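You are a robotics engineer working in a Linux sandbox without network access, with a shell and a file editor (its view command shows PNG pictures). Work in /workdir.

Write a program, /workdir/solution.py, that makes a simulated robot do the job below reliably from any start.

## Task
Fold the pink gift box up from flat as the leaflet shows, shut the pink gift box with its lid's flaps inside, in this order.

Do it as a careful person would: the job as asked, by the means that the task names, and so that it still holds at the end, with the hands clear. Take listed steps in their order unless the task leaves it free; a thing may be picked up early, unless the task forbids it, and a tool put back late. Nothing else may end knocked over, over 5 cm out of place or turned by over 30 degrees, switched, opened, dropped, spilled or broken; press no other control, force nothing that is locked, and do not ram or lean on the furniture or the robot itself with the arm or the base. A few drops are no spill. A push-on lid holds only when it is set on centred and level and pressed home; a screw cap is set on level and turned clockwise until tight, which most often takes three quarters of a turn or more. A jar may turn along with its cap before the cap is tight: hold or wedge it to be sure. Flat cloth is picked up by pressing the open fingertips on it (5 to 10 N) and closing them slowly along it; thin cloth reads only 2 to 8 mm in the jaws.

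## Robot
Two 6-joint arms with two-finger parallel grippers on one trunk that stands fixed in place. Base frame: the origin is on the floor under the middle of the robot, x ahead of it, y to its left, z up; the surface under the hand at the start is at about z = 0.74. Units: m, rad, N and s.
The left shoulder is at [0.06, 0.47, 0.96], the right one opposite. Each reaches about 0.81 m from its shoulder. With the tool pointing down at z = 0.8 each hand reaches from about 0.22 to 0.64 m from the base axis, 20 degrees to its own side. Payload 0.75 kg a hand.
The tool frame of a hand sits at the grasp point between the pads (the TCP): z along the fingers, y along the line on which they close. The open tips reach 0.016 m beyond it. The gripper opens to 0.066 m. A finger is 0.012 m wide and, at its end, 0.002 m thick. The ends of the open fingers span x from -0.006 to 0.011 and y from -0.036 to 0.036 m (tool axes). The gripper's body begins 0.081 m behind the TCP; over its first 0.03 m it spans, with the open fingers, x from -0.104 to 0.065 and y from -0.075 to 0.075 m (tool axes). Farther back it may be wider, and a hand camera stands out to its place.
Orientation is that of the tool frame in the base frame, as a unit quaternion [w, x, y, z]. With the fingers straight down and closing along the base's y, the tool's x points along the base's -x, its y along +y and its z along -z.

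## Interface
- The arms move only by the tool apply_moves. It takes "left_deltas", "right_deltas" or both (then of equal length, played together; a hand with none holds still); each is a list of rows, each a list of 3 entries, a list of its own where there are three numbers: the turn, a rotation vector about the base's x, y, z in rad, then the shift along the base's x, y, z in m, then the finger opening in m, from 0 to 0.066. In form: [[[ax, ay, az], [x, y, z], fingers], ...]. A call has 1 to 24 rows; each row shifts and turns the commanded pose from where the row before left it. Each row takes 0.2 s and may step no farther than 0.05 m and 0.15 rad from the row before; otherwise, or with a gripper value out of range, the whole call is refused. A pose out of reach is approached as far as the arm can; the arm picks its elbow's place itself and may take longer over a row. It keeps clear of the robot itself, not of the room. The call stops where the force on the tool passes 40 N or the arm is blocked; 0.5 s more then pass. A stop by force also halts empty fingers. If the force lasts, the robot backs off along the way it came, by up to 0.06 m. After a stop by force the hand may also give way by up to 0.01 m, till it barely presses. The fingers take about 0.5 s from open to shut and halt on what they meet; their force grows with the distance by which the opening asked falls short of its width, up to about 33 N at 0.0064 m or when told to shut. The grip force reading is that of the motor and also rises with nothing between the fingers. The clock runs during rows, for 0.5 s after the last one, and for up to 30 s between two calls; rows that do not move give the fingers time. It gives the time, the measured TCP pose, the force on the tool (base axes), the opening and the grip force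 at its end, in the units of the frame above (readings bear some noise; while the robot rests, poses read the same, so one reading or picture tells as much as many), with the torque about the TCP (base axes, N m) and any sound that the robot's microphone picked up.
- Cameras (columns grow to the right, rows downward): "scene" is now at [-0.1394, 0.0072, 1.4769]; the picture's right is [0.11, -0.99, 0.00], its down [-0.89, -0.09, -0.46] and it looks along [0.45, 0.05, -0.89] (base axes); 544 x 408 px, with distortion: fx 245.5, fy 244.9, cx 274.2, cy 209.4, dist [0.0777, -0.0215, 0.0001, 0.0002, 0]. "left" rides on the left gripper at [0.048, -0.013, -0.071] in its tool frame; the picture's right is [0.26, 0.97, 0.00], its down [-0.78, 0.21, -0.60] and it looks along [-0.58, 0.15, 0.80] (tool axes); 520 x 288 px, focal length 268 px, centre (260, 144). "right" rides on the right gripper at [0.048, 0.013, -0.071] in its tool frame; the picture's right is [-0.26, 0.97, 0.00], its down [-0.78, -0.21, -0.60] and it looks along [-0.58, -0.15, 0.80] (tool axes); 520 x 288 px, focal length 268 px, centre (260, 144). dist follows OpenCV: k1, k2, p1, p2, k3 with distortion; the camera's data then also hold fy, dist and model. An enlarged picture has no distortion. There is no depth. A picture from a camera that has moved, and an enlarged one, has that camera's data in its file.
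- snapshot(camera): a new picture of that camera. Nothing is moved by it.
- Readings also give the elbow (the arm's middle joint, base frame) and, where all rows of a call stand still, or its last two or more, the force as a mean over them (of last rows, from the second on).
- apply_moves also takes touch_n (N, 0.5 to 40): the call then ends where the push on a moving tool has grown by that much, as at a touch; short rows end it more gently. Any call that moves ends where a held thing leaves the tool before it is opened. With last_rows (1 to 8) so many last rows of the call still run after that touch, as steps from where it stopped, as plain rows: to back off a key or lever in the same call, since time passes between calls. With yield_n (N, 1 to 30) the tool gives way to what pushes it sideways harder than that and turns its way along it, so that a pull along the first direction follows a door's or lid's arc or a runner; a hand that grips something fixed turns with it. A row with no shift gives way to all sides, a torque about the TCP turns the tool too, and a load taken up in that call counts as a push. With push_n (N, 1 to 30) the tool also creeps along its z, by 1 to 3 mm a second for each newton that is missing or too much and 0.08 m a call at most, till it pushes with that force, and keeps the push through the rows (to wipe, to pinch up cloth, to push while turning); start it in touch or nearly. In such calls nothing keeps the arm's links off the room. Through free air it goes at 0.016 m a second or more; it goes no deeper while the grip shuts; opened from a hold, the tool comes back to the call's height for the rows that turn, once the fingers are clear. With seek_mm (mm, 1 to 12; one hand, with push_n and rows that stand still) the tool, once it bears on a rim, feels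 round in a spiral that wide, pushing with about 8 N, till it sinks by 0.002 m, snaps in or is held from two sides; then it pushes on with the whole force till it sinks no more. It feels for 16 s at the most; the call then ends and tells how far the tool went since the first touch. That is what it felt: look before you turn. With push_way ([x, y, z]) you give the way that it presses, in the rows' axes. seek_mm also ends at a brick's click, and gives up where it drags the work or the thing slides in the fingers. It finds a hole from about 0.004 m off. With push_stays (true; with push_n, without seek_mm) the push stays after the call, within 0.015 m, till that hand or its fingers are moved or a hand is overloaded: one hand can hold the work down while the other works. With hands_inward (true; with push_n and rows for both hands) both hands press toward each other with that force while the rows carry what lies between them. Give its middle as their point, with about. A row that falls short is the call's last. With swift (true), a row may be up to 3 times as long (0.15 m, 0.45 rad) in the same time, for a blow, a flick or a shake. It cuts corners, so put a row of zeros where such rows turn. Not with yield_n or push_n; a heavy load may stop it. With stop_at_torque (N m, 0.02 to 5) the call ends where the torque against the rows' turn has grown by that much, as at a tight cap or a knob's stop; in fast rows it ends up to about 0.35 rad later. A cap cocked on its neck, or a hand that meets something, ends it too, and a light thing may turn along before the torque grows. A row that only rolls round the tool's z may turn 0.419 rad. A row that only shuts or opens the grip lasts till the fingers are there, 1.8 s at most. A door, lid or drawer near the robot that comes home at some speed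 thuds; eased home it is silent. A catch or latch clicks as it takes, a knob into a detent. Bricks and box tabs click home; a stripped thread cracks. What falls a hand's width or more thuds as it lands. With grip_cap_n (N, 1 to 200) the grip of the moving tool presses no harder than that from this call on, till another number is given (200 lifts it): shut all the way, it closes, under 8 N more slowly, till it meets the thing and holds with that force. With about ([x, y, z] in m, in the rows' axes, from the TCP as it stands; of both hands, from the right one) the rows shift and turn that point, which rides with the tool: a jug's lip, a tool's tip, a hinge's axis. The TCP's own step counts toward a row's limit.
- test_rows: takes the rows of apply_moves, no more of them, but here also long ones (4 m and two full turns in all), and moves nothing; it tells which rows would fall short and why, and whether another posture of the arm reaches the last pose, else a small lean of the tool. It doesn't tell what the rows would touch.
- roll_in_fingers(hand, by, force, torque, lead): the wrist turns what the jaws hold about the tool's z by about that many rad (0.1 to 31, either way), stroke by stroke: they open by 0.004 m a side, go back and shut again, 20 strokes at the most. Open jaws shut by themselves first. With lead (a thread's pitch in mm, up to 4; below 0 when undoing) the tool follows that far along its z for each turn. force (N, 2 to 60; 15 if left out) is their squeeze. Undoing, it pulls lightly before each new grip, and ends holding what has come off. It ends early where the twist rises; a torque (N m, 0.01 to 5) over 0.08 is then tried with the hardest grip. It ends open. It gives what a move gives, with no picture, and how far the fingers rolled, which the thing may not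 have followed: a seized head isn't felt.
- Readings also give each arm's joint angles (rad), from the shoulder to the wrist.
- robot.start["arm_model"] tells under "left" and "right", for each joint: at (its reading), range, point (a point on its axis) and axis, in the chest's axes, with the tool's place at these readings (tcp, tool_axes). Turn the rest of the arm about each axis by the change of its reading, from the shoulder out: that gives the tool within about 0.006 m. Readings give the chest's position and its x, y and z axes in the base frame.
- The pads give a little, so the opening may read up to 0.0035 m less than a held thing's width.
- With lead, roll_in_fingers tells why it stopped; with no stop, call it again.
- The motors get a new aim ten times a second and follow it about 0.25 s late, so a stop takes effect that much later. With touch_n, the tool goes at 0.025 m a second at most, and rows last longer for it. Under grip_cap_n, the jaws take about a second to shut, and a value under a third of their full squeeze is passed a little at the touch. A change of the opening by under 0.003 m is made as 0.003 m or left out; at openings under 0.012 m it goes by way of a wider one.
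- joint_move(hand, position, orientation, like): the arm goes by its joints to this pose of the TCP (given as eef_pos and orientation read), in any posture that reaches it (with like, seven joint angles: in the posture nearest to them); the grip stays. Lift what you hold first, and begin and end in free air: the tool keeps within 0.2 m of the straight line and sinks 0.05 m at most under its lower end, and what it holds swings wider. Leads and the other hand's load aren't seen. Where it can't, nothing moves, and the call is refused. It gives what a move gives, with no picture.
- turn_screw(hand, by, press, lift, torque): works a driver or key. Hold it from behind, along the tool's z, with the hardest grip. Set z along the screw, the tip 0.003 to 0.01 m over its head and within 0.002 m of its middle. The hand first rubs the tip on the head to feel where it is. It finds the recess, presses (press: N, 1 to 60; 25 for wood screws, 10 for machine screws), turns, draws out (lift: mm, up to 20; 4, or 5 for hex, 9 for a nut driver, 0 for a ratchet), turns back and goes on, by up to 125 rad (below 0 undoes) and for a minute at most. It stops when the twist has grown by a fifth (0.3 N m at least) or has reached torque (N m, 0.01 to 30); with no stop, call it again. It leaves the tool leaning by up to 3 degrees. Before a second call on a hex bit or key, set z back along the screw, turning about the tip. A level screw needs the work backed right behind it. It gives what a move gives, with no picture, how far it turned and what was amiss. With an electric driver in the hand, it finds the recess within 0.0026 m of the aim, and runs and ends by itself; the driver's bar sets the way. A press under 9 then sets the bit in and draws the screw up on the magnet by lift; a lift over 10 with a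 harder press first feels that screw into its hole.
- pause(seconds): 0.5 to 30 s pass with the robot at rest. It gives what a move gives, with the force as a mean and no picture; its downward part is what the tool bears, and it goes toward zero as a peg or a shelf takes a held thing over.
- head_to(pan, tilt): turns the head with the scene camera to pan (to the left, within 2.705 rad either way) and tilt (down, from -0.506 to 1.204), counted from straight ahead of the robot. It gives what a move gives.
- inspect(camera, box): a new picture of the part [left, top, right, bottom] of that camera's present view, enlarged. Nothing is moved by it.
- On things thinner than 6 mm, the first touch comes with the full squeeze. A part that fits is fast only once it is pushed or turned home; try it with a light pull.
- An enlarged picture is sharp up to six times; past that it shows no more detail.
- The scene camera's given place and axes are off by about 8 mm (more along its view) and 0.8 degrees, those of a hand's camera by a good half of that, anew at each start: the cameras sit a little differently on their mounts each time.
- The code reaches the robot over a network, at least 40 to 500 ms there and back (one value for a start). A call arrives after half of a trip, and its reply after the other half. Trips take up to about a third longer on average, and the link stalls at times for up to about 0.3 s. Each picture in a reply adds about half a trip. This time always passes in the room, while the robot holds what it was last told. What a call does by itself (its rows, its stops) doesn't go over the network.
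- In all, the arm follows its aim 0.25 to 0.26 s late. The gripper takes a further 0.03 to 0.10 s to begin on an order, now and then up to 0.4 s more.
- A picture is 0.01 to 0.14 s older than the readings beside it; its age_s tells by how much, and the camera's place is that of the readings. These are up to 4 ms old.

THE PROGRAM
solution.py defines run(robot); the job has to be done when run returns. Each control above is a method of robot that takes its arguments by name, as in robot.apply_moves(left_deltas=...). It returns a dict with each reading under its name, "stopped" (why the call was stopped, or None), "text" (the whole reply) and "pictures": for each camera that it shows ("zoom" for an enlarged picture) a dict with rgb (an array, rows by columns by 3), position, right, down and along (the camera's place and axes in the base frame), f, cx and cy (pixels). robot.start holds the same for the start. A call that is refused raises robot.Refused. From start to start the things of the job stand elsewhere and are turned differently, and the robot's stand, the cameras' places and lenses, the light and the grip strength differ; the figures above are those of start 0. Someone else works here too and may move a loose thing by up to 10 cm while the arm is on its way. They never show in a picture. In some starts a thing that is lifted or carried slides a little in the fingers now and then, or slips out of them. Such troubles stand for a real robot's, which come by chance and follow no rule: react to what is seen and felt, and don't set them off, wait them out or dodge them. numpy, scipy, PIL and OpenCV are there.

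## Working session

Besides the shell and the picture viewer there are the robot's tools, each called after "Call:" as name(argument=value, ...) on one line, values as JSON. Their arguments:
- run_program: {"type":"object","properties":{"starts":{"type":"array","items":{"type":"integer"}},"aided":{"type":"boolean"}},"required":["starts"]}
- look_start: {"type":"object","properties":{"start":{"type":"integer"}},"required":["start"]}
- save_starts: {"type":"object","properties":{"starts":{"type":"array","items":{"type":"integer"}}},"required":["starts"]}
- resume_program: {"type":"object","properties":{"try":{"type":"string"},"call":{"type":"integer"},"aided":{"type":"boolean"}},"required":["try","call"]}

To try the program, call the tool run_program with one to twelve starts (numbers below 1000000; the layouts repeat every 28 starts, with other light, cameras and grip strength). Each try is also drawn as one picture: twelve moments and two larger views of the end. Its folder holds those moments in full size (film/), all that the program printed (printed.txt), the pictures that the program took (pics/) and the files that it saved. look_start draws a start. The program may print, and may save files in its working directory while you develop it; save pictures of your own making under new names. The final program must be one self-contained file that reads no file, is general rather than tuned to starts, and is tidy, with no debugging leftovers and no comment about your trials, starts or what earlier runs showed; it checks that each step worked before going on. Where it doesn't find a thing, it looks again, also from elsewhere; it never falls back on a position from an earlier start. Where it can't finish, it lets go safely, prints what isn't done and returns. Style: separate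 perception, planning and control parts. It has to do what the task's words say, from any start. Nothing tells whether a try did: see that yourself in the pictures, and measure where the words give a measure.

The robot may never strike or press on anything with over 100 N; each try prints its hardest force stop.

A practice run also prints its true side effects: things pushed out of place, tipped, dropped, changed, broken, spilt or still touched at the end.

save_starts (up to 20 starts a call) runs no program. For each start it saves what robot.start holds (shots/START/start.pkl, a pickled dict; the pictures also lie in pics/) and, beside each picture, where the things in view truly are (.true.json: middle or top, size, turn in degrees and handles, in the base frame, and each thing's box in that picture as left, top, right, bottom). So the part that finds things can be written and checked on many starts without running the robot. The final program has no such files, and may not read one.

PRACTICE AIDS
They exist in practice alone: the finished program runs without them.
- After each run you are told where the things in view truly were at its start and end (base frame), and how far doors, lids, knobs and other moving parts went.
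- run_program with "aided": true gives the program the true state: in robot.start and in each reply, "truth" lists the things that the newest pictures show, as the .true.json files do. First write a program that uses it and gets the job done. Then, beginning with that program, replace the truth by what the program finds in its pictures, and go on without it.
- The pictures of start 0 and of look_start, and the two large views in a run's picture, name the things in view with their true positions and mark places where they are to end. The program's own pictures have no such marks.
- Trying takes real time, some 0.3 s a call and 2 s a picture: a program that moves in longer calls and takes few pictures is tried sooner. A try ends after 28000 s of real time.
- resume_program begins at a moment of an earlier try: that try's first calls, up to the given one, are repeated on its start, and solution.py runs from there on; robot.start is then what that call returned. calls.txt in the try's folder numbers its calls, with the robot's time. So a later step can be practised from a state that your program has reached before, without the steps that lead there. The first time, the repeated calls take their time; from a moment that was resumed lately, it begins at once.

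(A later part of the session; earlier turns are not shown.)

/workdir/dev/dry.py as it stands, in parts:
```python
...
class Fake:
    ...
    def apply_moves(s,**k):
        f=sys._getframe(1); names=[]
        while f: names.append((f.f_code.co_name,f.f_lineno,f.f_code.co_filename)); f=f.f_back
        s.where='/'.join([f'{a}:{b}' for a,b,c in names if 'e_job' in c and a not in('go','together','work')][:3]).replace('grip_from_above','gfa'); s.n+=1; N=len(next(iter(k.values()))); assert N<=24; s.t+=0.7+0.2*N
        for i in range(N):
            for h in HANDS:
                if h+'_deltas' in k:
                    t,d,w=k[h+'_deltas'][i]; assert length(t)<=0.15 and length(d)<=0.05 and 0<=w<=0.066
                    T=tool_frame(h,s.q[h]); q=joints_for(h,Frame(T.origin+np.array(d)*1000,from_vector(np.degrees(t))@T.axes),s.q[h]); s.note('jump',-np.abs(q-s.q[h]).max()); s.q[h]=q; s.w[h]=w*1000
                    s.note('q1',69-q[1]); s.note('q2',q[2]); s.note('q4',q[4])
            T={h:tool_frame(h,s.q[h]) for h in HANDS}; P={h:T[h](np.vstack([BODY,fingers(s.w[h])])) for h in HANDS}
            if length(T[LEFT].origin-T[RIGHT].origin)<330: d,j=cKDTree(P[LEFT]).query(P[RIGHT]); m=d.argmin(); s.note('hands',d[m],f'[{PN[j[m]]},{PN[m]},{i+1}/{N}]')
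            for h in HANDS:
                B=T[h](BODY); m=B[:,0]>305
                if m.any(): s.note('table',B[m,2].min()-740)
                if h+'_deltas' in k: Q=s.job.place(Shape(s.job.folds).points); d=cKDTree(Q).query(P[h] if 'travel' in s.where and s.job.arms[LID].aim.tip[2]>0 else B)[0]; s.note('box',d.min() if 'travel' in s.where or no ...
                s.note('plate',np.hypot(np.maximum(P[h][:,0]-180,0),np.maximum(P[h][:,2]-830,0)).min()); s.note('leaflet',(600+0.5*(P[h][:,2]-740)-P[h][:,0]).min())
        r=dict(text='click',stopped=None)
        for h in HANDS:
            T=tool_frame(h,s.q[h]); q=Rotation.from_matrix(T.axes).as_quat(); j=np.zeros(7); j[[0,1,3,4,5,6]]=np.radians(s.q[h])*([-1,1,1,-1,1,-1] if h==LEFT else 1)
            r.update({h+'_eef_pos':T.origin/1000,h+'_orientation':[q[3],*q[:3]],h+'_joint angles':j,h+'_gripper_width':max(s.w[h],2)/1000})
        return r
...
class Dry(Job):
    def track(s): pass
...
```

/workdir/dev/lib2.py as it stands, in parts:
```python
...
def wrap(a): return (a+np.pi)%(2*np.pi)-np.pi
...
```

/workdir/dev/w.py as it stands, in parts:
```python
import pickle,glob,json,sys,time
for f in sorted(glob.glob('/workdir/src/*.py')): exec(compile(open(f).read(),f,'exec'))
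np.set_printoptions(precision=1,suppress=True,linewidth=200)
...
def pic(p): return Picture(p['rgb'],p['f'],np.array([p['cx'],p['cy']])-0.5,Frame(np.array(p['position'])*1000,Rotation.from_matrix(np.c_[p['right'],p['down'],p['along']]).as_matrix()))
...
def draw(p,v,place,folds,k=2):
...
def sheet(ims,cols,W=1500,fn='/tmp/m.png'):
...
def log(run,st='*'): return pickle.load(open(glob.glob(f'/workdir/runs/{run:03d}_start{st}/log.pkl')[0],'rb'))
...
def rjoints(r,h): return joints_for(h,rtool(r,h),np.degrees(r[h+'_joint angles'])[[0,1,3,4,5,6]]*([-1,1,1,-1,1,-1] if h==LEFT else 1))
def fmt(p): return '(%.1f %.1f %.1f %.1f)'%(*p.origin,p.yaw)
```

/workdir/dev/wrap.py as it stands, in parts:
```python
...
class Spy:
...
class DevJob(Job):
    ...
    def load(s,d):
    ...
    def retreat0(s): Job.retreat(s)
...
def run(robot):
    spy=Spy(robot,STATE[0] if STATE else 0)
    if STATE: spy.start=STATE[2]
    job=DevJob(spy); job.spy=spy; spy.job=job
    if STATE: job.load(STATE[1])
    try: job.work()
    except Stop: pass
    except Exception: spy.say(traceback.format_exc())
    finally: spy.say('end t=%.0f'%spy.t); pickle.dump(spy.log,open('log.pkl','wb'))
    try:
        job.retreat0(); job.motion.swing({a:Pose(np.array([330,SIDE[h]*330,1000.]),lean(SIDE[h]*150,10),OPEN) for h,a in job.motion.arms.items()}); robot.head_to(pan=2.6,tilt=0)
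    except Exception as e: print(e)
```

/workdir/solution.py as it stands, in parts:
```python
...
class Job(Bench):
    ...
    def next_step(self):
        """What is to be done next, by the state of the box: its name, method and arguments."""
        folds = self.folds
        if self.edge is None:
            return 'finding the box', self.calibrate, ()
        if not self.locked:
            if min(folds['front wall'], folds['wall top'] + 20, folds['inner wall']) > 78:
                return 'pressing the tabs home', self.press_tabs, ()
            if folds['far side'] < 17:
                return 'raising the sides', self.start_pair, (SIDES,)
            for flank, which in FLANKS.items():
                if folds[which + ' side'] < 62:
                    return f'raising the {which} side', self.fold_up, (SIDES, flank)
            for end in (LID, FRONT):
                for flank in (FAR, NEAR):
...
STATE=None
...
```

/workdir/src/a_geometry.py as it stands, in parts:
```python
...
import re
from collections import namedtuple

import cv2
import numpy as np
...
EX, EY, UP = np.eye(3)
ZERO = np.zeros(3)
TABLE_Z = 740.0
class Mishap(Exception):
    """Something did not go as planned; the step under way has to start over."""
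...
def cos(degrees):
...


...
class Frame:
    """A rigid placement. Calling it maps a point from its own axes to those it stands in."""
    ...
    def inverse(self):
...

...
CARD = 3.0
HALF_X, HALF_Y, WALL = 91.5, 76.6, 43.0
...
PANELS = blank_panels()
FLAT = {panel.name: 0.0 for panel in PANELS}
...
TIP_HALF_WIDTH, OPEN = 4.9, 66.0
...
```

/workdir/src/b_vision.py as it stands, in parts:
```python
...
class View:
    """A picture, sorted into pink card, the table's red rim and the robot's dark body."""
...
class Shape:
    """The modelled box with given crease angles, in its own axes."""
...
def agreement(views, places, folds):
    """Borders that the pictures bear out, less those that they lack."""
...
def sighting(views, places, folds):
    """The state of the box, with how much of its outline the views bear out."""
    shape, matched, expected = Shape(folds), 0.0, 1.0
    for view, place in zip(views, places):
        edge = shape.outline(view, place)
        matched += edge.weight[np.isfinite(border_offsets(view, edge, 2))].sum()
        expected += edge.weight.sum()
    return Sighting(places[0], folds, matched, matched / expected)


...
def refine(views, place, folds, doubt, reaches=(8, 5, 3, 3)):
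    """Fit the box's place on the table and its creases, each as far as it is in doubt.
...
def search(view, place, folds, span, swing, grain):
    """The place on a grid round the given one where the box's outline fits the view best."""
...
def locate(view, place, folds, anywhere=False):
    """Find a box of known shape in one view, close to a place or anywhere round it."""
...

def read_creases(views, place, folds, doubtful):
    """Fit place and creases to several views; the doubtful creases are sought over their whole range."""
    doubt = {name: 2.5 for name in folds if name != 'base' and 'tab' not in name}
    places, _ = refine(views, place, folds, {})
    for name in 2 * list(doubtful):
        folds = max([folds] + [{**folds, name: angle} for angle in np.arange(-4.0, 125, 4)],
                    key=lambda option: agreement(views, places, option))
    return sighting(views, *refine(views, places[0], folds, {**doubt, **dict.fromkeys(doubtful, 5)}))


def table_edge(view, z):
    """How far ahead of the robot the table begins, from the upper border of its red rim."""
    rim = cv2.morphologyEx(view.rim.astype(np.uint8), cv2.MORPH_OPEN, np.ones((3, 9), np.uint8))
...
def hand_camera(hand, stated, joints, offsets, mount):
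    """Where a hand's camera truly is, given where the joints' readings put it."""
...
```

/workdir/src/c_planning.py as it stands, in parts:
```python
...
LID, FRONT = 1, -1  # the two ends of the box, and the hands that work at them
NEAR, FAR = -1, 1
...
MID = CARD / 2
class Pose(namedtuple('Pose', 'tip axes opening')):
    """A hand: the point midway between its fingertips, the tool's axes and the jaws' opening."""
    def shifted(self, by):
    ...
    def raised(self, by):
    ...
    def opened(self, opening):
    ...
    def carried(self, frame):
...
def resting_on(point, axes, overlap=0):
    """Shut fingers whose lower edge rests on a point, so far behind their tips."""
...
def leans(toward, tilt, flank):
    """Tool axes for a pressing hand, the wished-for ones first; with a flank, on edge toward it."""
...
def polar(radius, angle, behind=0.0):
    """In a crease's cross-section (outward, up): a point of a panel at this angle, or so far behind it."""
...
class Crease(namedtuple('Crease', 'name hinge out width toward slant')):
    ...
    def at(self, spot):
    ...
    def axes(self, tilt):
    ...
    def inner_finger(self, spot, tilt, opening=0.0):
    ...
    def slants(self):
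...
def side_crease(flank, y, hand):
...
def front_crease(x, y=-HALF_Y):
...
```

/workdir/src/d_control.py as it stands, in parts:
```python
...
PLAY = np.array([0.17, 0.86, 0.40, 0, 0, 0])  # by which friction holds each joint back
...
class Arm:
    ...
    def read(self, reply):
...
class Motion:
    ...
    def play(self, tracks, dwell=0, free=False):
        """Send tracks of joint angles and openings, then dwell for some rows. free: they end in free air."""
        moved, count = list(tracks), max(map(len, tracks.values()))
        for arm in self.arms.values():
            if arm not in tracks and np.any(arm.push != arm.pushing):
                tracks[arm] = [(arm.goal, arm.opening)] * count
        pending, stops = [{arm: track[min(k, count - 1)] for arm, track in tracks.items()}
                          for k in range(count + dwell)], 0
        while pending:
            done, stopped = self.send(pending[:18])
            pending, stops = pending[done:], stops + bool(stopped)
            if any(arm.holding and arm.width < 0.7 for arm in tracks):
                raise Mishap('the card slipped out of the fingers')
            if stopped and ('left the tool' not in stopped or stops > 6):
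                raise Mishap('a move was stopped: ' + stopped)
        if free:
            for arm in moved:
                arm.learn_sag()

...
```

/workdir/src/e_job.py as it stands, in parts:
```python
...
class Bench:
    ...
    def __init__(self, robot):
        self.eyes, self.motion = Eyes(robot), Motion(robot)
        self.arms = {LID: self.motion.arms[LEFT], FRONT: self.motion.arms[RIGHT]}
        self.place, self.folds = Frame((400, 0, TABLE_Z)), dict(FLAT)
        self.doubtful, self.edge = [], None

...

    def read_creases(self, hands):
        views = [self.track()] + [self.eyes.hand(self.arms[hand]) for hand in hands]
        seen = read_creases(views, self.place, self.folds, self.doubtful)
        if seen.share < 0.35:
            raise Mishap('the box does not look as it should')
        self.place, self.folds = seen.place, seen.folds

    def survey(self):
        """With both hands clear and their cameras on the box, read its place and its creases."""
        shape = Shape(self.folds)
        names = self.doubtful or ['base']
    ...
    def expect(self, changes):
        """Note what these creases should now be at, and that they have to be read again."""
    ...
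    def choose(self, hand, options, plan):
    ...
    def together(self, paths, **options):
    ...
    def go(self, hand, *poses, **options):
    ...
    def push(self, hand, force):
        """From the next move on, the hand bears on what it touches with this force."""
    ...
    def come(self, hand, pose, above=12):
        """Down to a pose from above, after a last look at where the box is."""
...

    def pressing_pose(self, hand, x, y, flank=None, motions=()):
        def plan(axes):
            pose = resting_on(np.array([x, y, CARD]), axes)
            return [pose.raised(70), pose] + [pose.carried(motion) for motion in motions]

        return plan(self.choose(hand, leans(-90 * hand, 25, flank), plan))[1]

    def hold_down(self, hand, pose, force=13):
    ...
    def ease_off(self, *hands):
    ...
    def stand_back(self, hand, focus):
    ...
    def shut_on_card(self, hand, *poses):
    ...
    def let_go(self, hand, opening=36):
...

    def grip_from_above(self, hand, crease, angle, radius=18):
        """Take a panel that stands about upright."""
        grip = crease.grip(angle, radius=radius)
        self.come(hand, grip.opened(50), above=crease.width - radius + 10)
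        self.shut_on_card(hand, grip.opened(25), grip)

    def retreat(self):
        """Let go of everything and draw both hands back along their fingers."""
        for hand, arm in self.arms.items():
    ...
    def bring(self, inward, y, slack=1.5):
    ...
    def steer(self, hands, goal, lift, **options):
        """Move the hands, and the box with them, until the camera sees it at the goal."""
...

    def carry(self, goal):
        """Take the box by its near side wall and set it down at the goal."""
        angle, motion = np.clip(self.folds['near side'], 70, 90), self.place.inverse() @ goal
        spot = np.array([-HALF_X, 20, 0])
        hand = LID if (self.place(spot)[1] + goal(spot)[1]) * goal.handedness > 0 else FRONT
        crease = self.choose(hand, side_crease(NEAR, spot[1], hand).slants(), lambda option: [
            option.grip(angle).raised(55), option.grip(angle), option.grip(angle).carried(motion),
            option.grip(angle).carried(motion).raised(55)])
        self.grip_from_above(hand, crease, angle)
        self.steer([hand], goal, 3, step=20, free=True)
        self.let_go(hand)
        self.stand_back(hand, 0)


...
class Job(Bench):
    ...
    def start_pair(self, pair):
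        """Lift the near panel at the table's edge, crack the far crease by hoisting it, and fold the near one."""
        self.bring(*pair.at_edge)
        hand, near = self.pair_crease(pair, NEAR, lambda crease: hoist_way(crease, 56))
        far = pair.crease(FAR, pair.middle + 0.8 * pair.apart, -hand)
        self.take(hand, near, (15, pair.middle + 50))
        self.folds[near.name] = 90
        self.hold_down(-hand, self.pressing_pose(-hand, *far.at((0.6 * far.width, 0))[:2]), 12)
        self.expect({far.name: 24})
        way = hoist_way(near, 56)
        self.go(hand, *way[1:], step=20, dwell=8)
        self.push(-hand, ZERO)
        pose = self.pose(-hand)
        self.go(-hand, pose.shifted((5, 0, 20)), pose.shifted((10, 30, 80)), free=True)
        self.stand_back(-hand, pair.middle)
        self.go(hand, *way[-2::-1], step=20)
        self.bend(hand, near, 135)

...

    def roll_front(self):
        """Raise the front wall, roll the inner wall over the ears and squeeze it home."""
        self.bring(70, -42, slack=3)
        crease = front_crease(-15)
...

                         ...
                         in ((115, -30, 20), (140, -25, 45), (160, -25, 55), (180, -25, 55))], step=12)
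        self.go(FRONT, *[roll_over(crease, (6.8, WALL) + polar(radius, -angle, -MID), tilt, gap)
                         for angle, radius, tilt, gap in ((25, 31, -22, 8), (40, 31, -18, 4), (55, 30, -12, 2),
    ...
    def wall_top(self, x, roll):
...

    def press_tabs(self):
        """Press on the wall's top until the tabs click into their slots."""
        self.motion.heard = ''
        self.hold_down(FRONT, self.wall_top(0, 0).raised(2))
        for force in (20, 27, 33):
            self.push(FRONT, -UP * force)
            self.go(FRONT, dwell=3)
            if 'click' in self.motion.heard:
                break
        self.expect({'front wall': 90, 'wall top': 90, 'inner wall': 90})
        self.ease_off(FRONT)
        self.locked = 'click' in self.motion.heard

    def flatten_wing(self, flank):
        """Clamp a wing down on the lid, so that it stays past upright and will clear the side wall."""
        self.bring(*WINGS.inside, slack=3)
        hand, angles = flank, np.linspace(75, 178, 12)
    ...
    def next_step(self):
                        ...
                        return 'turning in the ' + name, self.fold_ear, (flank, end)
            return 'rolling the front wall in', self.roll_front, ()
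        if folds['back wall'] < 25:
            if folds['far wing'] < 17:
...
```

```bash
cd /workdir; cat >> dev/w.py <<'EOF'
def fancy(o):
    if isinstance(o,tuple) and o and o[0]=='F': return Frame(o[1],o[2])
    if isinstance(o,tuple) and o and o[0]=='A': return np.array(o[1])
    if isinstance(o,dict): return {k:fancy(v) for k,v in o.items()}
    return o
AB=lambda n:''.join(w[0] for w in n.split()).upper() if ' ' in n else n
def shots(L):
    """yields (entry, Picture) with calibrated cameras"""
    ck=fancy([e['check'] for e in L if 'check' in e][-1]); last=None
    for e in L:
        if 'left_eef_pos' in e['r']: last=e['r']
        if 'pic' in e:
            p=pic({**e['pic'],'rgb':np.ascontiguousarray(cv2.imdecode(e['pic']['rgb'],1)[...,::-1])}); h=e['cam']
            yield e,p._replace(camera=p.camera@ck['head'] if h=='scene' else hand_camera(h,p.camera,rjoints(last,h),ck['arms'][h]['offsets'],ck['mounts'][h]))
def surveys(L):
    """yields (last entry, pictures) for each read_creases"""
    S=list(shots(L))
    for k,(e,p) in enumerate(S):
        if e['cam']!='scene' and (k+1==len(S) or S[k+1][0]['cam']=='scene') and 'finding' not in e['task'] or e.get('check') and e['cam']!='scene':
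            j=k
            while S[j][0]['cam']!='scene': j-=1
            yield e,[q for _,q in S[j:k+1]]
EOF
cat > dev/p1.py <<'EOF'
exec(open('/workdir/dev/w.py').read())
for st in (3,1):
    L=log(59,st); known=None
    for e,P in surveys(L):
        o,ax,f,d=e['belief']; V=[View(p) for p in P]; pl=Frame(o,ax)
        if 'roll' in e['task']:
            for g in (f,{**known,'front wall':44}):
                t=time.time(); p2=locate(V[0],pl,g).place; s=read_creases(V,p2,g,d)
                print(st,e['n'],'%.1fs'%(time.time()-t),fmt(s.place),'m %.0f share %.2f'%(s.matched,s.share),{AB(n):round(s.folds[n]) for n in d+['near side','far side']},[round(e['true'][1][n]) for n in d])
            sheet([draw(p,v,s.place,s.folds,1) for p,v in zip(P,V)],3); break
        known=fancy(e['check'])['job']['folds']
EOF
python3 dev/p1.py; python3 - <<'EOF'
import pickle,re
for l in open('/workdir/runs/059_start1/calls.txt').read().split('\n')[257:261]: print(l[:300])
EOF
```

```text
3 276 4.0s (400.6 7.9 739.6 2.2) m 306 share 0.57 {'FW': 91, 'WT': 76, 'IW': 120, 'NS': 90, 'FS': 89} [53, 52, 1]
3 276 4.0s (399.2 7.1 739.6 2.0) m 527 share 0.76 {'FW': 32, 'WT': 84, 'IW': -1, 'NS': 73, 'FS': 74} [53, 52, 1]
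1 293 4.4s (397.6 0.5 739.3 2.6) m 307 share 0.53 {'FW': 92, 'WT': 109, 'IW': 121, 'NS': 90, 'FS': 89} [52, 50, 1]
1 293 4.4s (396.6 -0.1 739.3 2.5) m 532 share 0.79 {'FW': 32, 'WT': 80, 'IW': 0, 'NS': 72, 'FS': 73} [52, 50, 1]
258 394.7 s apply_moves
259 396.1 s apply_moves
260 398.1 s apply_moves
261 398.2 s inspect
```

View /tmp/m.png

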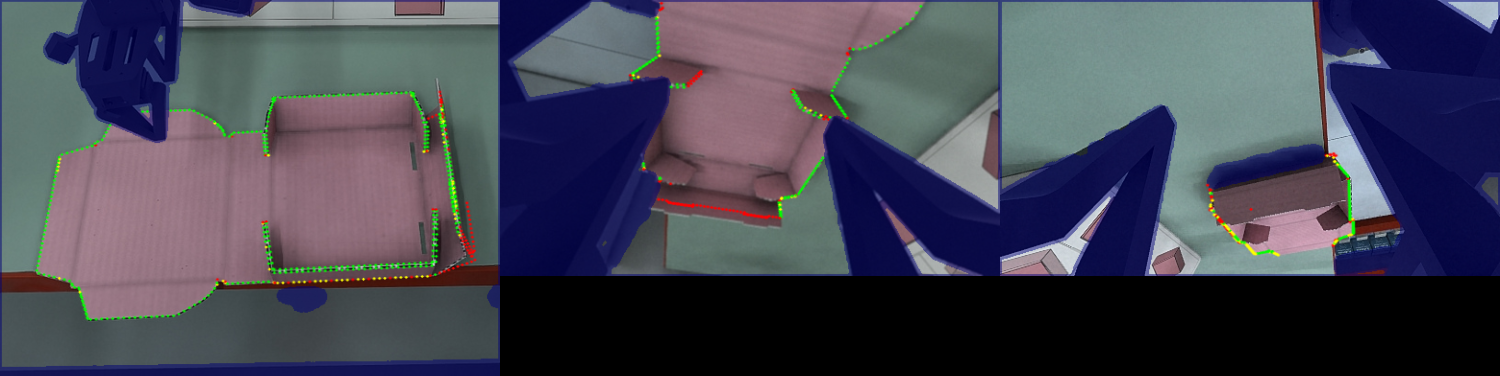

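```bash
cd /workdir; cat > dev/ed.py <<'EOF'
import glob,re
def rep(a,b,n=1):
    hits=[f for f in sorted(glob.glob('/workdir/src/*.py')) if a in open(f).read()]
    assert len(hits)==1,(hits,a[:80]); s=open(hits[0]).read(); assert s.count(a)==n,(s.count(a),a[:80]); open(hits[0],'w').write(s.replace(a,b))
def redef(name,new,indent=4):
    """replace a def (method with indent=4, function with indent=0) by new text"""
    pat=re.compile(r'^'+' '*indent+r'def '+name+r'\(.*?(?=\n\n'+(r'    (?:def |@|#)|\n\n\n' if indent else r'\n')+r'|\n?\Z)',re.S|re.M)
    hits=[f for f in sorted(glob.glob('/workdir/src/*.py')) if pat.search(open(f).read())]
    assert len(hits)==1,(hits,name); s=open(hits[0]).read(); assert len(pat.findall(s))==1,name
    open(hits[0],'w').write(pat.sub(lambda m:new.strip('\n'),s))
EOF
git init -q . 2>/dev/null; git add src dev/*.py dev/mk dev/o 2>/dev/null; git -c user.name=a -c user.email=a@b commit -qm base; cat > /tmp/e.py <<'EOF'
exec(open('/workdir/dev/ed.py').read())
redef('read_creases','''
def read_creases(views, place, folds, doubtful):
    """Fit place and creases to several views; the doubtful creases are sought over their whole range."""
    doubt = {name: 2.5 for name in folds if name != 'base' and 'tab' not in name}
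    places, _ = refine(views, place, folds, {})
    chained = [(panel.parent, panel.name) for panel in PANELS if {panel.parent, panel.name} <= set(doubtful)]
    for names in chained + 2 * [(name,) for name in doubtful]:
        angles = np.arange(-4.0, 125, 4) if len(names) == 1 else np.arange(0.0, 110, 9)
        folds = max([folds] + [{**folds, **dict(zip(names, option))} for option in product(angles, repeat=len(names))],
                    key=lambda option: agreement(views, places, option))
    return sighting(views, *refine(views, places[0], folds, {**doubt, **dict.fromkeys(doubtful, 5)}))
''',0)
rep('from collections import namedtuple\n','from collections import namedtuple\nfrom itertools import product\n')
redef('read_creases','''
    def read_creases(self, hands):
        """Read the creases, whether they have gone where they should or have stayed where they were."""
        views = [self.track()] + [self.eyes.hand(self.arms[hand]) for hand in hands]
        seen = max((read_creases(views, locate(views[0], self.place, folds).place, folds, self.doubtful)
                    for folds in (self.folds, self.last_read)), key=lambda seen: seen.matched * (1 - 0.4 / seen.share))
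        if seen.share < 0.35:
            raise Mishap('the box does not look as it should')
        self.place, self.folds, self.last_read = seen.place, seen.folds, seen.folds
''')
rep("matched, expected = Shape(folds), 0.0, 1.0","matched, expected = Shape(folds), 0.1, 1.0")
rep("self.place, self.folds = Frame((400, 0, TABLE_Z)), dict(FLAT)","self.place, self.folds, self.last_read = Frame((400, 0, TABLE_Z)), FLAT, FLAT")
rep("        self.folds[near.name] = 90\n","        self.expect({near.name: 90})\n")
rep("self.expect({far.name: 24})","self.expect({'far wing': 10, far.name: 24})")
redef('grip_from_above','''
    def grip_from_above(self, hand, crease, angle, radius=18):
        """Take a panel that stands about upright; closing the jaws straightens it."""
        grip = crease.grip(90, radius=radius)
        aside = crease.out * 0.7 * crease.width * cos(angle)
        self.come(hand, grip.opened(50).shifted(aside), above=crease.width - radius + 10)
        self.shut_on_card(hand, grip.opened(25).shifted(aside / 2), grip)
''')
redef('carry','''
    def carry(self, goal):
        """Take the box by its near side wall and set it down at the goal."""
        spot, motion = np.array([-HALF_X, 20, 0]), self.place.inverse() @ goal
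        hand = LID if (self.place(spot)[1] + goal(spot)[1]) * goal.handedness > 0 else FRONT
        crease = self.choose(hand, side_crease(NEAR, spot[1], hand).slants(), lambda option: [
            option.grip(90).raised(55), option.grip(90), option.grip(90).carried(motion),
            option.grip(90).carried(motion).raised(55)])
        self.grip_from_above(hand, crease, self.folds[crease.name])
        self.steer([hand], goal, 3, step=20, free=True)
        self.let_go(hand)
        self.stand_back(hand, 0)
''')
redef('pressing_pose','''
    def pressing_pose(self, hand, x, y, flank=None, motions=(), tilt=25):
        def plan(axes):
            pose = resting_on(np.array([x, y, CARD]), axes)
            return [pose.raised(70), pose] + [pose.carried(motion) for motion in motions]

        return plan(self.choose(hand, leans(-90 * hand, tilt, flank), plan))[1]
''')
redef('roll_over','''
def front_push(crease, wall, bend, tilt, opening):
    """The inner fingertip behind the inner wall, for this angle of the front wall and this bend at its top."""
    return crease.inner_finger(polar(WALL, wall) + polar(35, wall + bend, MID), tilt, opening)


def roll_over(crease, inward, up, tilt, gap):
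    """The inner fingertip at a spot on the inner wall, the outer one a gap off the front wall."""
    return crease.inner_finger((-inward, up), tilt, min((inward + MID + gap) / cos(tilt), OPEN))
''',0)
redef('roll_front','''
    def raise_front(self):
        """Tip the box up by its near side, get the fingers under the front panels and bend them up."""
        self.bring(70, -42, slack=3)
        crease, bend = front_crease(-15), self.folds['wall top']
        side = self.choose(LID, side_crease(NEAR, 20, LID).slants(),
                           lambda option: [option.grip(90).raised(65), option.grip(90)])
        self.grip_from_above(LID, side, self.folds[side.name])

        def lifted(height):
            return side.grip(90).shifted((2 * HALF_X - np.sqrt(4 * HALF_X ** 2 - height ** 2), 0, height))

        self.come(FRONT, crease.inner_finger((110, 14), -52))
        self.expect({'front wall': 46, 'wall top': bend})
        self.go(LID, lifted(32), lifted(65), step=20)
        self.go(FRONT, crease.inner_finger((73, 14), -52), step=15)
        self.together({FRONT: [crease.inner_finger((71, 29), -52), crease.inner_finger((66, 41), -50)],
                       LID: [lifted(39), lifted(0)]}, step=12)
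        way = [front_push(crease, wall, bend, -50 + (wall - 45) / 3, 0) for wall in (45, 60, 75, 90)]
        self.push(LID, -EY * 2 - UP * 5)
        self.go(FRONT, *way, step=15, dwell=5)
        self.push(LID, ZERO)
        self.go(FRONT, *way[-2::-1], crease.inner_finger((90, 50), -50), step=20, free=True)
        self.let_go(LID)

    def roll_front(self):
        """Push the front wall upright, roll the inner wall over the ears and squeeze it to the front wall."""
        self.bring(70, -42, slack=3)
        crease, start, bend = front_crease(0), self.folds['front wall'], self.folds['wall top']
        self.hold_down(LID, self.pressing_pose(LID, 0, 50, tilt=45), 20)
        way = [front_push(crease, wall, bend, -30, 55) for wall in np.linspace(start, 90, 4)]
        self.come(FRONT, way[0].shifted(-EY * 30))
        self.motion.heard = ''
        self.expect({'front wall': 90, 'wall top': 77, 'inner wall': 103})
        self.folds.update({panel.name: 89 for panel in PANELS if 'side' in panel.name or 'front ear' in panel.name})
        self.push(LID, -EY * 2 - UP * 20)
        self.push(FRONT, EY * 2)
        self.go(FRONT, *way, step=12)
        self.push(FRONT, EY * 3 - UP * 3)
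        self.go(FRONT, *[front_push(crease, 90, angle, -27, 55) for angle in np.linspace(bend, 70, 4)[1:]], step=8)
        self.push(LID, -UP * 20)
        self.push(FRONT, -UP * 6)
        self.go(FRONT, *[roll_over(crease, *spot) for spot in ((36, 46, -25, 12), (36, 33, -22, 6), (32, 22, -16, 2))],
                step=4, swing=2.5, lag=1, dwell=1)
        self.push(FRONT, -UP * 3)
        self.go(FRONT, *[roll_over(crease, *spot) for spot in ((26, 15, -9, 0), (18, 11, -4, 0))],
                step=3, swing=2.5, lag=1, dwell=1)
        self.push(FRONT, ZERO)
        middle = crease.at((-3.4, 11))
        self.go(FRONT, Pose(middle, crease.axes(-4), 0), dwell=3)
        for tilt in (-16, 6, -16, 6, -16):
            if self.arms[FRONT].width < 11:
                break
            self.go(FRONT, Pose(middle, crease.axes(tilt), 0).raised(3), swing=2.5, dwell=1)
        self.go(FRONT, Pose(middle, crease.axes(0), 0), swing=2.5, dwell=1)
        self.let_go(FRONT, 30)
        self.ease_off(LID)
''')
redef('press_tabs','''
    def press_tabs(self):
        """Press on the wall's top until both tabs have clicked into their slots."""
        for x in (0, -45, 45):
            self.hold_down(FRONT, self.wall_top(x, 0).raised(2))
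            for force in (20, 27):
                self.push(FRONT, -UP * force)
                self.go(FRONT, dwell=3)
                if self.motion.heard.count('click') >= 2:
                    break
            self.expect({'wall top': 88, 'inner wall': 92})
            self.ease_off(FRONT)
            self.locked = self.motion.heard.count('click') >= 2
            if self.locked:
                return
''')
rep("""            return 'rolling the front wall in', self.roll_front, ()
""","""            if folds['front wall'] < 30:
                return 'raising the front wall', self.raise_front, ()
            return 'rolling the front wall in', self.roll_front, ()
""")
rep("""            for arm in self.arms.values():
                arm.read(reply)
""","""            for arm in self.arms.values():
                arm.read(reply)
                if re.search(arm.hand + ' hand.*short by 0.0*[1-9]', reply['text']):
                    arm.command = arm.motors - arm.sag + PLAY * arm.way
""")
EOF
python3 /tmp/e.py; git diff --stat; python3 dev/p1.py; sed -i "s/r=dict(text='click'/r=dict(text='click click'/" dev/dry.py; python3 dev/dry.py; grep -h -m2 -A3 "short by" runs/059_start1/printed.txt runs/028_start0/printed.txt | head
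```

```text
3 276 9.4s (400.4 8.0 739.6 2.0) m 429 share 0.61 {'FW': 53, 'WT': 28, 'IW': 28, 'NS': 90, 'FS': 90} [53, 52, 1]
3 276 10.2s (399.2 7.2 739.6 2.0) m 592 share 0.90 {'FW': 51, 'WT': 58, 'IW': -3, 'NS': 73, 'FS': 74} [53, 52, 1]
1 293 7.4s (397.6 0.4 739.3 2.6) m 323 share 0.52 {'FW': 62, 'WT': 90, 'IW': 90, 'NS': 90, 'FS': 89} [52, 50, 1]
1 293 6.7s (396.2 -0.1 739.3 2.4) m 577 share 0.88 {'FW': 56, 'WT': -1, 'IW': 52, 'NS': 72, 'FS': 72} [52, 50, 1]
raising the far wing | hands=18@shut_on_card:174/take:296/fold_up:341[d405,cam,1/9]
raising the back wall | hands=19@travel:142/come:146/gfa:189[d405,d405,11/14]
Done: the box is folded up and its lid is shut.
calls 364 t 770bash: git: command not found
bash: git: command not found
```

```bash
cd /workdir; cat > /tmp/e.py <<'EOF'
exec(open('/workdir/dev/ed.py').read())
rep("crease, bend = front_crease(-15), self.folds['wall top']","crease, bend = front_crease(-15), self.folds['wall top'] + self.folds['inner wall']")
rep("self.expect({'front wall': 46, 'wall top': bend})","self.expect({'front wall': 46, 'wall top': self.folds['wall top']})")
rep("""        crease, start, bend = front_crease(0), self.folds['front wall'], self.folds['wall top']
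""","""        crease, start = front_crease(0), self.folds['front wall']
        bend = np.clip(self.folds['wall top'] + self.folds['inner wall'], 0, 70)
""")
rep("if min(folds['front wall'], folds['wall top'] + 20, folds['inner wall']) > 78:","if folds['front wall'] > 80 and folds['wall top'] + folds['inner wall'] > 160:")
EOF
python3 /tmp/e.py; cat > dev/mk <<'EOF'
#!/usr/bin/env python3
"""mk [final] [until=..] [watch=a,b] [from=RUN:START:CALL,...]"""
import sys,glob,pickle,shutil,time
a=dict(x.split('=') if '=' in x else (x,1) for x in sys.argv[1:]); s=''.join(open(f).read() for f in sorted(glob.glob('/workdir/src/*.py')))
shutil.copytree('/workdir/src',time.strftime('/workdir/dev/bak/%d_%H%M%S'))
if 'final' not in a:
    S=[]
    for spec in filter(None,a.get('from','').split(',')):
        r,i,n=map(int,spec.split(':')); L=pickle.load(open(f'/workdir/runs/{r:03d}_start{i}/log.pkl','rb')); e=[e for e in L if e['n']==n][0]
        prev=[x['r'] for x in L if x['n']<=n and 'left_eef_pos' in x['r']][-1]
        S.append((n,e['check'],prev,e['r'].get('t',prev['t'])))
    s+=f"\nSTATES={S!r}\nUNTIL={a.get('until')!r}\nWATCH={[w for w in a.get('watch','').split(',') if w]!r}\n"+open('/workdir/dev/wrap.py').read()
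compile(s,'solution.py','exec'); open('/workdir/solution.py','w').write(s)
EOF
python3 - <<'EOF'
s=open('/workdir/dev/wrap.py').read()
s=s.replace("""    spy=Spy(robot,STATE[0]""","""    STATE=min(STATES,key=lambda x:abs(x[3]-robot.start.get('t',0))) if STATES else None
    spy=Spy(robot,STATE[0]""")
s=s[:s.index("    try:\n        job.retreat0()")]
open('/workdir/dev/wrap.py','w').write(s)
import pickle
L=pickle.load(open('/workdir/runs/059_start3/log.pkl','rb')); print([e['r'] for e in L if e['n']==230][0].keys())
EOF
dev/mk from=59:3:230,59:1:255 watch=front,tabs until=far\ wing
```

```text
dict_keys(['stopped', 'taken', 'truth'])
```

```bash
cd /workdir; python3 - <<'EOF'
import pickle
L=pickle.load(open('/workdir/runs/059_start3/log.pkl','rb')); e=[e for e in L if e['n']==230][0]; print(e['r']['taken'],e['pic'].keys(),e['pic']['position'])
EOF
sed -i "s/e\['r'\].get('t',prev\['t'\])))/list(map(float,e['pic']['position']))))/" dev/mk; sed -i "s/key=lambda x:abs(x\[3\]-robot.start.get('t',0)))/key=lambda x:min(length(np.array(x[3])-p['position']) for p in robot.start['pictures'].values()))/" dev/wrap.py; dev/mk from=59:3:230,59:1:255 watch=front,tabs until=wing
```

```text
 dict_keys(['position', 'right', 'down', 'along', 'f', 'cx', 'cy', 'age_s', 'rgb']) [ 0.3672 -0.4052  0.9724]
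```

Call:
resume_program(try="059_start3", call=230, aided=true)

```text
start 3: the program ran to its end; ended at 679 s after 120 calls; force stops 3, the hardest at 40 N; side effects: none; picture: runs/060_start3/film.png
truly, at the start (base frame, m): pink gift box middle [0.467, -0.048, 0.741], turned 0.0 degrees; pink gift box left front ear middle [0.355, -0.149, 0.741], turned to -0.0 degrees (shut 90.0, open 0.0); pink gift box left lid wing middle [0.363, 0.145, 0.741], turned to 0.0 degrees (shut 90.0, open 0.0); pink gift box left back ear middle [0.354, 0.049, 0.741], turned to 0.0 degrees (shut 90.0, open 0.0); pink gift box inner wall middle [0.468, -0.196, 0.741], turned to 0.0 degrees (shut 90.0, open 0.0); pink gift box wall top middle [0.468, -0.171, 0.741], turned to -0.0 degrees (shut 90.0, open 0.0); pink gift box front wall middle [0.468, -0.146, 0.741], turned to -0.0 degrees (shut 90.0, open 0.0); pink gift box lid middle [0.466, 0.143, 0.741], turned to 0.0 degrees (shut 90.0, open 0.0); pink gift box left side middle [0.354, -0.049, 0.741], turned to 0.0 degrees (shut 90.0, open 0.0); pink gift box back wall middle [0.467, 0.05, 0.741], turned to -0.0 degrees (shut 90.0, open 0.0); pink gift box lid flap middle [0.466, 0.232, 0.741], turned to 0.0 degrees (shut 90.0, open 0.0); pink gift box right front ear middle [0.581, -0.148, 0.741], turned to -0.0 degrees (shut 90.0, open 0.0); pink gift box right lid wing middle [0.57, 0.147, 0.741], turned to 0.0 degrees (shut 90.0, open 0.0); pink gift box right side middle [0.581, -0.047, 0.741], turned to 0.0 degrees (shut 90.0, open 0.0); pink gift box right back ear middle [0.58, 0.05, 0.741], turned to 0.0 degrees (shut 90.0, open 0.0)
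truly, at the end (base frame, m): pink gift box middle [0.394, -0.025, 0.741], turned 1.0 degrees; pink gift box lid middle [0.391, 0.167, 0.742], turned to -0.0 degrees (shut 90.0, open 0.0); pink gift box left back ear middle [0.319, 0.05, 0.769], turned to 83.3 degrees (shut 90.0, open 0.0); pink gift box back wall middle [0.393, 0.074, 0.742], turned to 0.0 degrees (shut 90.0, open 0.0); pink gift box left lid wing middle [0.288, 0.168, 0.742], turned to 0.0 degrees (shut 90.0, open 0.0); pink gift box lid flap middle [0.39, 0.255, 0.742], turned to 0.4 degrees (shut 90.0, open 0.0); pink gift box right back ear middle [0.467, 0.053, 0.769], turned to 82.2 degrees (shut 90.0, open 0.0); pink gift box right lid wing middle [0.495, 0.171, 0.742], turned to 1.1 degrees (shut 90.0, open 0.0); pink gift box inner wall middle [0.396, -0.119, 0.806], turned to 15.3 degrees (shut 90.0, open 0.0); pink gift box left side middle [0.297, -0.026, 0.762], turned to 73.6 degrees (shut 90.0, open 0.0); pink gift box wall top middle [0.396, -0.124, 0.782], turned to 29.1 degrees (shut 90.0, open 0.0); pink gift box right side middle [0.492, -0.023, 0.762], turned to 73.5 degrees (shut 90.0, open 0.0); pink gift box front wall middle [0.396, -0.112, 0.76], turned to 58.7 degrees (shut 90.0, open 0.0); pink gift box left front ear middle [0.324, -0.101, 0.77], turned to 85.1 degrees (shut 90.0, open 0.0); pink gift box right front ear middle [0.467, -0.1, 0.77], turned to 83.8 degrees (shut 90.0, open 0.0); leaflet middle [0.737, 0.015, 0.873], turned -88.0 degrees
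truly, parts that move: pink gift box left front ear turns from 90 (shut) to 0 (open) degrees: -0 at the start, -0.7 to 154.5 on the way, 85.1 at the end; pink gift box left lid wing turns from 90 (shut) to 0 (open) degrees: 0 at the start, -1.5 to 0.2 on the way, 0 at the end; pink gift box left back ear turns from 90 (shut) to 0 (open) degrees: 0 at the start, -0.7 to 151.8 on the way, 83.3 at the end; pink gift box inner wall turns from 90 (shut) to 0 (open) degrees: 0 at the start, 0 to 32.1 on the way, 15.3 at the end; pink gift box wall top turns from 90 (shut) to 0 (open) degrees: -0 at the start, -0.2 to 54.1 on the way, 29.1 at the end; pink gift box front wall turns from 90 (shut) to 0 (open) degrees: -0 at the start, -3.3 to 104.2 on the way, 58.7 at the end; pink gift box lid turns from 90 (shut) to 0 (open) degrees: 0 at the start, -0.2 to 11.6 on the way, -0 at the end; pink gift box left side turns from 90 (shut) to 0 (open) degrees: 0 at the start, 0 to 134.8 on the way, 73.6 at the end
While rolling the front wall in: a move was stopped: stopped in row 8 (right hand): the force on the tool passed its limit at 40 N (the readings are from after the stop); the commanded pose is now the measured one.
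While rolling the front wall in: a move was stopped: stopped in row 8 (right hand): the force on the tool passed its limit at 40 N (the readings are from after the stop); the commanded pose is now the measured one.
While rolling the front wall in: a move was stopped: stopped in row 8 (right hand): the force on the tool passed its limit at 40 N (the readings are from after the stop); the commanded pose is now the measured one.
Not done: rolling the front wall in, and all that comes after it.
```

```bash
cd /workdir; dev/o
```

```text
#### runs/060_start3
230 == raising the front wall t=0
236   . shut_o 389 -50 0 NS=89 NBE=84 NFE=84 FBE=83 FFE=83 FS=73 L[-92 16 22]e[-0 -4 2]w2
242   . raise_ 398 -54 0 NS=72 NBE=84 NFE=84 FBE=83 FFE=83 FS=73 L[-80 16 85]e[-1 -4 0]w2 F[ -15 -187  14]e[ 0 -1 -1]w0
244   . raise_ 400 -52 1 NS=72 NBE=84 NFE=84 FBE=83 FFE=83 FS=73 L[-78 17 86]e[ 1 -3 1]w2 F[ -12 -153  16]e[ 3 -4 0]w0
246   . raise_ 395 -48 3 NS=91 NBE=84 NFE=84 BW=6 FW=16 FBE=82 WT=8 FFE=83 FS=73 IW=6 L[-88 20 24]e[3 0 5]w2 F[ -14 -145  43]e[ 1 -2 0]w0
248   . raise_ 393 -47 2 NS=92 NBE=84 NFE=89 FW=84 FBE=82 WT=6 FFE=87 FS=72 IW=4 L[-90 20 20]e[2 0 1]w2 F[-13 -78 78]e[ 2 -2 -2]w0
258  seen 394 -53 0.9   NS=74 NBE=84 NFE=85 FW=42 FBE=82 FFE=83 FS=72
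258 == rolling the front wall in t=484
269   . roll_f 394 -53 1 NFE=91 FW=90 WT=4 FFE=91 L[ 1 46 8]e[ 2 -1 1]w0 F[ -1 -99 67]e[-1 1 1]w55
271   . roll_f 394 -53 1 NS=68 NFE=142 FW=104 WT=35 FFE=144 FS=69 IW=12 L[ 1 46 8]e[ 2 -1 1]w0 F[ -1 -65 49]e[-1 4 3]w55
272 !! stopped in row 8 (right hand): the force on the tool passed its limit at 40 N 
272 MISHAP a move was stopped: stopped in row 8 (right hand): the force on the tool passed its limit at 40 N (the readings are from after the stop); the commanded pose is now the measured one
273   . 395 -53 1 NS=70 NFE=143 FW=103 WT=53 FFE=143 FS=70 IW=11 L[ 1 46 8]e[0 0 0]w0 F[ 2 -55 45]e[0 0 0]w47
285  seen 397 -10 1.3   NS=69 FW=59 WT=28(saw 33) FS=69
285 == rolling the front wall in t=533
296   . roll_f 397 -11 1 NFE=100 FW=92 WT=32 FFE=100 L[ 0 46 8]e[ 1 -1 1]w0 F[ -2 -81 62]e[-2 4 0]w55
298   . roll_f 397 -11 1 NS=73 NFE=120 FW=97 WT=51 FFE=120 FS=73 IW=9 L[ 1 46 7]e[ 1 -1 1]w0 F[ -2 -64 49]e[-2 4 4]w55
299 !! stopped in row 8 (right hand): the force on the tool passed its limit at 40 N 
299 MISHAP a move was stopped: stopped in row 8 (right hand): the force on the tool passed its limit at 40 N (the readings are from after the stop); the commanded pose is now the measured one
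300   . 398 -10 2 NS=75 NFE=126 FW=97 WT=53 FFE=128 FS=74 IW=18 L[ 1 47 8]e[0 0 0]w0 F[ 1 -57 47]e[0 0 0]w47
312  seen 400 19 1.6   NS=73 WT=29(saw 22) FS=74 IW=6(saw 13)
312 == rolling the front wall in t=597
318   . shut_o 403 16 2 NS=90 L[-89 18 20]e[ 2 -2 1]w2
336   . roll_f 390 -45 -0 NFE=98 FW=91 WT=33 FFE=99 L[-0 47 8]e[-0 -0 1]w0 F[ -0 -78 62]e[-0 4 1]w55
338   . roll_f 390 -45 -0 NS=76 NFE=113 FW=95 WT=50 FFE=113 FS=76 IW=15 L[ 0 46 8]e[-0 -0 1]w0 F[ -0 -64 48]e[-0 5 3]w55
339 !! stopped in row 8 (right hand): the force on the tool passed its limit at 40 N 
339 MISHAP a move was stopped: stopped in row 8 (right hand): the force on the tool passed its limit at 40 N (the readings are from after the stop); the commanded pose is now the measured one
340   . 391 -44 0 NS=79 NFE=115 FW=94 WT=48 FFE=116 FS=79 IW=32 L[ 0 47 8]e[0 0 0]w0 F[ 3 -58 45]e[0 0 0]w48
350  seen 394 -25 0.9   FW=59(saw 66) WT=29(saw 14) IW=15
350 == rolling the front wall in t=677
350 end t=677
```

```bash
cd /workdir; for d in $(grep -l "for top,t in ((160,0)" runs/*/solution.py); do echo $d; cut -c1-170 $(dirname $d)/out.txt | head -24; done; grep -l "curl(c" runs/*/solution.py | head -3; for r in 046 047 048; do awk '/^def main/{p=1} p' runs/${r}_start0/solution.py | awk '/^def run/{exit} 1' | cut -c1-200 | head -8; done
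```

```text
runs/020_start0/solution.py
77  box [0.425, 0.024, 0.742] 4.0 0 IW=1 LFE=-1 LS=76 RBE=1 RFE=1 WT=1
82 hold l tip [13.  39.8  9.2] err [2.7 0.1 3.1] rot [-0.3 -0.9  0.5] F [ 8.6 -8.5 15.4] w 0.0 
84  r tip [-72.4 -37.8  23.6] err [-9.5  6.4  4.9] rot [0.2 0.8 0.6] F [-13.9 -13.1  13.8] w 0.0 
85 160 box [0.428, 0.021, 0.741] 5.0 0 IW=1 LBE=-11 LFE=-11 LS=140 RBE=1 RFE=1 WT=1
87 off box [0.428, 0.022, 0.741] 5.0 0 IW=1 LS=79 RBE=1 RFE=1 WT=1
88  r tip [-75.  -29.8  20.4] err [-16.   13.9  11.3] rot [0.5 0.9 1.1] F [-15.6 -13.6  24.6] w 0.0 
89 178 box [0.428, 0.022, 0.741] 5.0 0 IW=1 LBE=-16 LFE=-16 LS=143 RBE=1 RFE=1 WT=1
91 off box [0.428, 0.023, 0.741] 5.0 0 IW=1 LBE=-6 LFE=-6 LS=82 RBE=1 RFE=1 WT=1
92  r tip [-70.3 -33.8  21.3] err [-11.1  10.3  12.2] rot [0.5 0.8 0.7] F [-17.  -17.1  23.8] w 0.0 
93 178 box [0.428, 0.023, 0.741] 5.0 0 IW=1 LBE=-24 LFE=-24 LS=146 RBE=1 RFE=1 WT=1
96 off box [0.429, 0.025, 0.741] 6.0 0 IW=1 LBE=-40 LFE=-40 LS=95 RBE=1 RFE=1 WT=1
98 !! stopped in row 2 (right hand): the force on the tool passed its limit at 40 N 
98 ValueError: stopped
100  box [0.431, 0.026, 0.741] 5.0 0 IW=1 LBE=-40 LFE=-38 LS=82 RBE=1 RFE=1 WT=1
runs/039_start0/solution.py
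runs/040_start0/solution.py
runs/041_start0/solution.py
def main(c):
    P,V=c.P,c.V; c.locate(); p='left'; g='right'; W=lambda Y:Flap(P(87,Y,1.5),V(1,0,0),35,V(0,-1,0),(25,15))
    far=W(219); leave(c,g); c.go(right=tipto(P(-60,-20,130),lean(90,20)),joint=True)
    c.go(left=[far.grip(a,18,shift=UP*0.002) for a in (105,120,135)],wait=1); c.hand(p,'135'); c.show(p)
    for a in (145,152,158,164):
        r=c.go(left=far.grip(a,18,shift=UP*0.004),wait=2,may_stop=True); c.zoom(P(20,219,20),0.13,'%d'%a); c.show(p)
        if r['stopped']: break
    c.go(left=[far.grip(a,18,shift=UP*0.002) for a in (140,120,105,90)],free=True); c.go(left=far.grip(90,18,0.03),wait=3); relocate(c); c.angles('set'); far=W(215)
def main(c):
    P,V=c.P,c.V; c.locate(); p='left'; g='right'; a=c.arm[p]; b=c.arm[g]; Z=lambda t:c.zoom(P(0,20,50),0.19,t)
    c.go(left=(a.p+[0,0.05,0.03],)); frontcarry(c,g,(0.385,-0.10,0))
    hold(c,g,P(0,-15,3),lean(azim(V(0,1,0)),40,180),13)
    bw,lam=behind(c,36); Z('at'); c.show(p)
    c.go(left=[straddle(c,x,x+l,0,36) for x,l in ((30,45),(45,49))],step=0.012); Z('45'); c.show(p)
    c.go(left=[straddle(c,x,x+l,0,36) for x,l in ((60,52),(72,53))],step=0.012,wait=3); Z('72'); c.show(p)
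    c.go(left=[straddle(c,x,x+l,0,36) for x,l in ((50,45),(30,40))],step=0.025); backoff(c); leave(c,g); relocate(c); c.angles('rest')
def main(c):
    P,V=c.P,c.V; c.locate(); p='left'; g='right'; a=c.arm[p]; b=c.arm[g]; Z=lambda t:c.zoom(P(0,20,50),0.19,t)
    hold(c,g,P(0,-8,3),lean(azim(V(0,1,0)),38,180),13)
    bw,lam=behind(c,65); Z('at'); c.show(p)
    c.go(left=[straddle(c,x,x+l,0,65) for x,l in ((30,45),(45,49))],step=0.012); Z('45'); c.show(p)
    c.go(left=[straddle(c,x,x+l,0,65) for x,l in ((60,52),(72,53))],step=0.012,wait=3); Z('72'); c.show(p)
    c.go(left=[straddle(c,x,x+l,0,65) for x,l in ((50,45),(30,40))],step=0.025); backoff(c); leave(c,g); relocate(c); c.angles('rest')
    wallhold(c,0); bw,lam=behind(c,32); Z('at')
```

```bash
cd /workdir; cat > /tmp/e.py <<'EOF'
exec(open('/workdir/dev/ed.py').read())
redef('roll_front','''
    def roll_front(self):
        """Push the front wall up against a side that is held upright, roll the inner wall in and squeeze it."""
        self.bring(70, -42, slack=3)
        crease, start = front_crease(-35), self.folds['front wall']
        bend = np.clip(self.folds['wall top'] + self.folds['inner wall'], 0, 70)
        self.hold_side(52, 40)
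        self.push(LID, -UP * 10)
        way = [front_push(crease, wall, bend, -30, 55) for wall in np.linspace(start, 90, 4)]
        self.come(FRONT, way[0].shifted(-EY * 30))
        self.motion.heard = ''
        self.expect({'front wall': 90, 'wall top': 58, 'inner wall': 10})
        self.push(LID, -EY * 3 - UP * 10)
        self.push(FRONT, EY * 1.5)
        self.go(FRONT, *way, step=12)
        self.push(FRONT, EY * 2 - UP * 3)
        self.go(FRONT, *[front_push(crease, 90, angle, -27, 55) for angle in np.linspace(bend, 70, 4)[1:]], step=8)
        self.track()
        self.expect({'wall top': 77, 'inner wall': 103})
        self.folds.update({panel.name: 89 for panel in PANELS if 'side' in panel.name or 'front ear' in panel.name})
        self.push(LID, -UP * 10)
        self.push(FRONT, -UP * 6)
        for spot in ((37, 46, -25, 12), (37, 33, -22, 6), (32, 22, -16, 2)):
            self.go(FRONT, roll_over(crease, *spot), step=4, swing=2.5, lag=1, dwell=1)
        self.push(FRONT, -UP * 3)
        self.go(FRONT, *[roll_over(crease, *spot) for spot in ((26, 15, -9, 0), (18, 11, -4, 0))],
                step=3, swing=2.5, lag=1, dwell=1)
        self.push(FRONT, ZERO)
        middle = crease.at((-3.4, 11))
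        self.go(FRONT, Pose(middle, crease.axes(-4), 0), dwell=3)
        for tilt in (-16, 6, -16, 6, -16):
            if self.arms[FRONT].width < 11:
                break
            self.go(FRONT, Pose(middle, crease.axes(tilt), 0).raised(3), swing=2.5, dwell=1)
        self.go(FRONT, Pose(middle, crease.axes(0), 0), swing=2.5, dwell=1)
        self.let_go(FRONT, 30)
        self.push(LID, ZERO)
        self.let_go(LID)
''')
rep('''    def raise_front(self):''','''    def hold_side(self, y, slant):
        """Take the near side wall in the hand at the lid's end; gives that grip."""
        side = self.choose(LID, side_crease(NEAR, y, LID)._replace(slant=slant).slants(),
                           lambda option: [option.grip(90).raised(65), option.grip(90)])
        self.grip_from_above(LID, side, self.folds[side.name])
        self.folds = {**self.folds, side.name: 90}
        return side.grip(90)

    def raise_front(self):''')
rep('''        side = self.choose(LID, side_crease(NEAR, 20, LID).slants(),
                           lambda option: [option.grip(90).raised(65), option.grip(90)])
        self.grip_from_above(LID, side, self.folds[side.name])

        def lifted(height):
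            return side.grip(90).shifted(''','''        grip = self.hold_side(20, 20)

        def lifted(height):
            return grip.shifted(''')
rep("""    def pressing_pose(self, hand, x, y, flank=None, motions=(), tilt=25):""","""    def pressing_pose(self, hand, x, y, flank=None, motions=()):""")
rep("leans(-90 * hand, tilt, flank)","leans(-90 * hand, 25, flank)")
rep("""            if stopped and ('left the tool' not in stopped or stops > 6):
                raise Mishap('a move was stopped: ' + stopped)""","""            if stopped and ('left the tool' not in stopped or stops > 6):
                raise Mishap('a move was ' + stopped.split(' (the readings')[0])""")
EOF
python3 /tmp/e.py; python3 dev/dry.py; dev/mk from=60:3:258 watch=front,tabs until=wing
```

```text
rolling the front wall in | box=2@travel:142/come:146/roll_front:403[lfinger]
raising the far wing | hands=18@shut_on_card:174/take:296/fold_up:341[d405,cam,1/9]
raising the back wall | hands=19@travel:142/come:146/gfa:189[d405,d405,11/14]
Done: the box is folded up and its lid is shut.
calls 369 t 776
```

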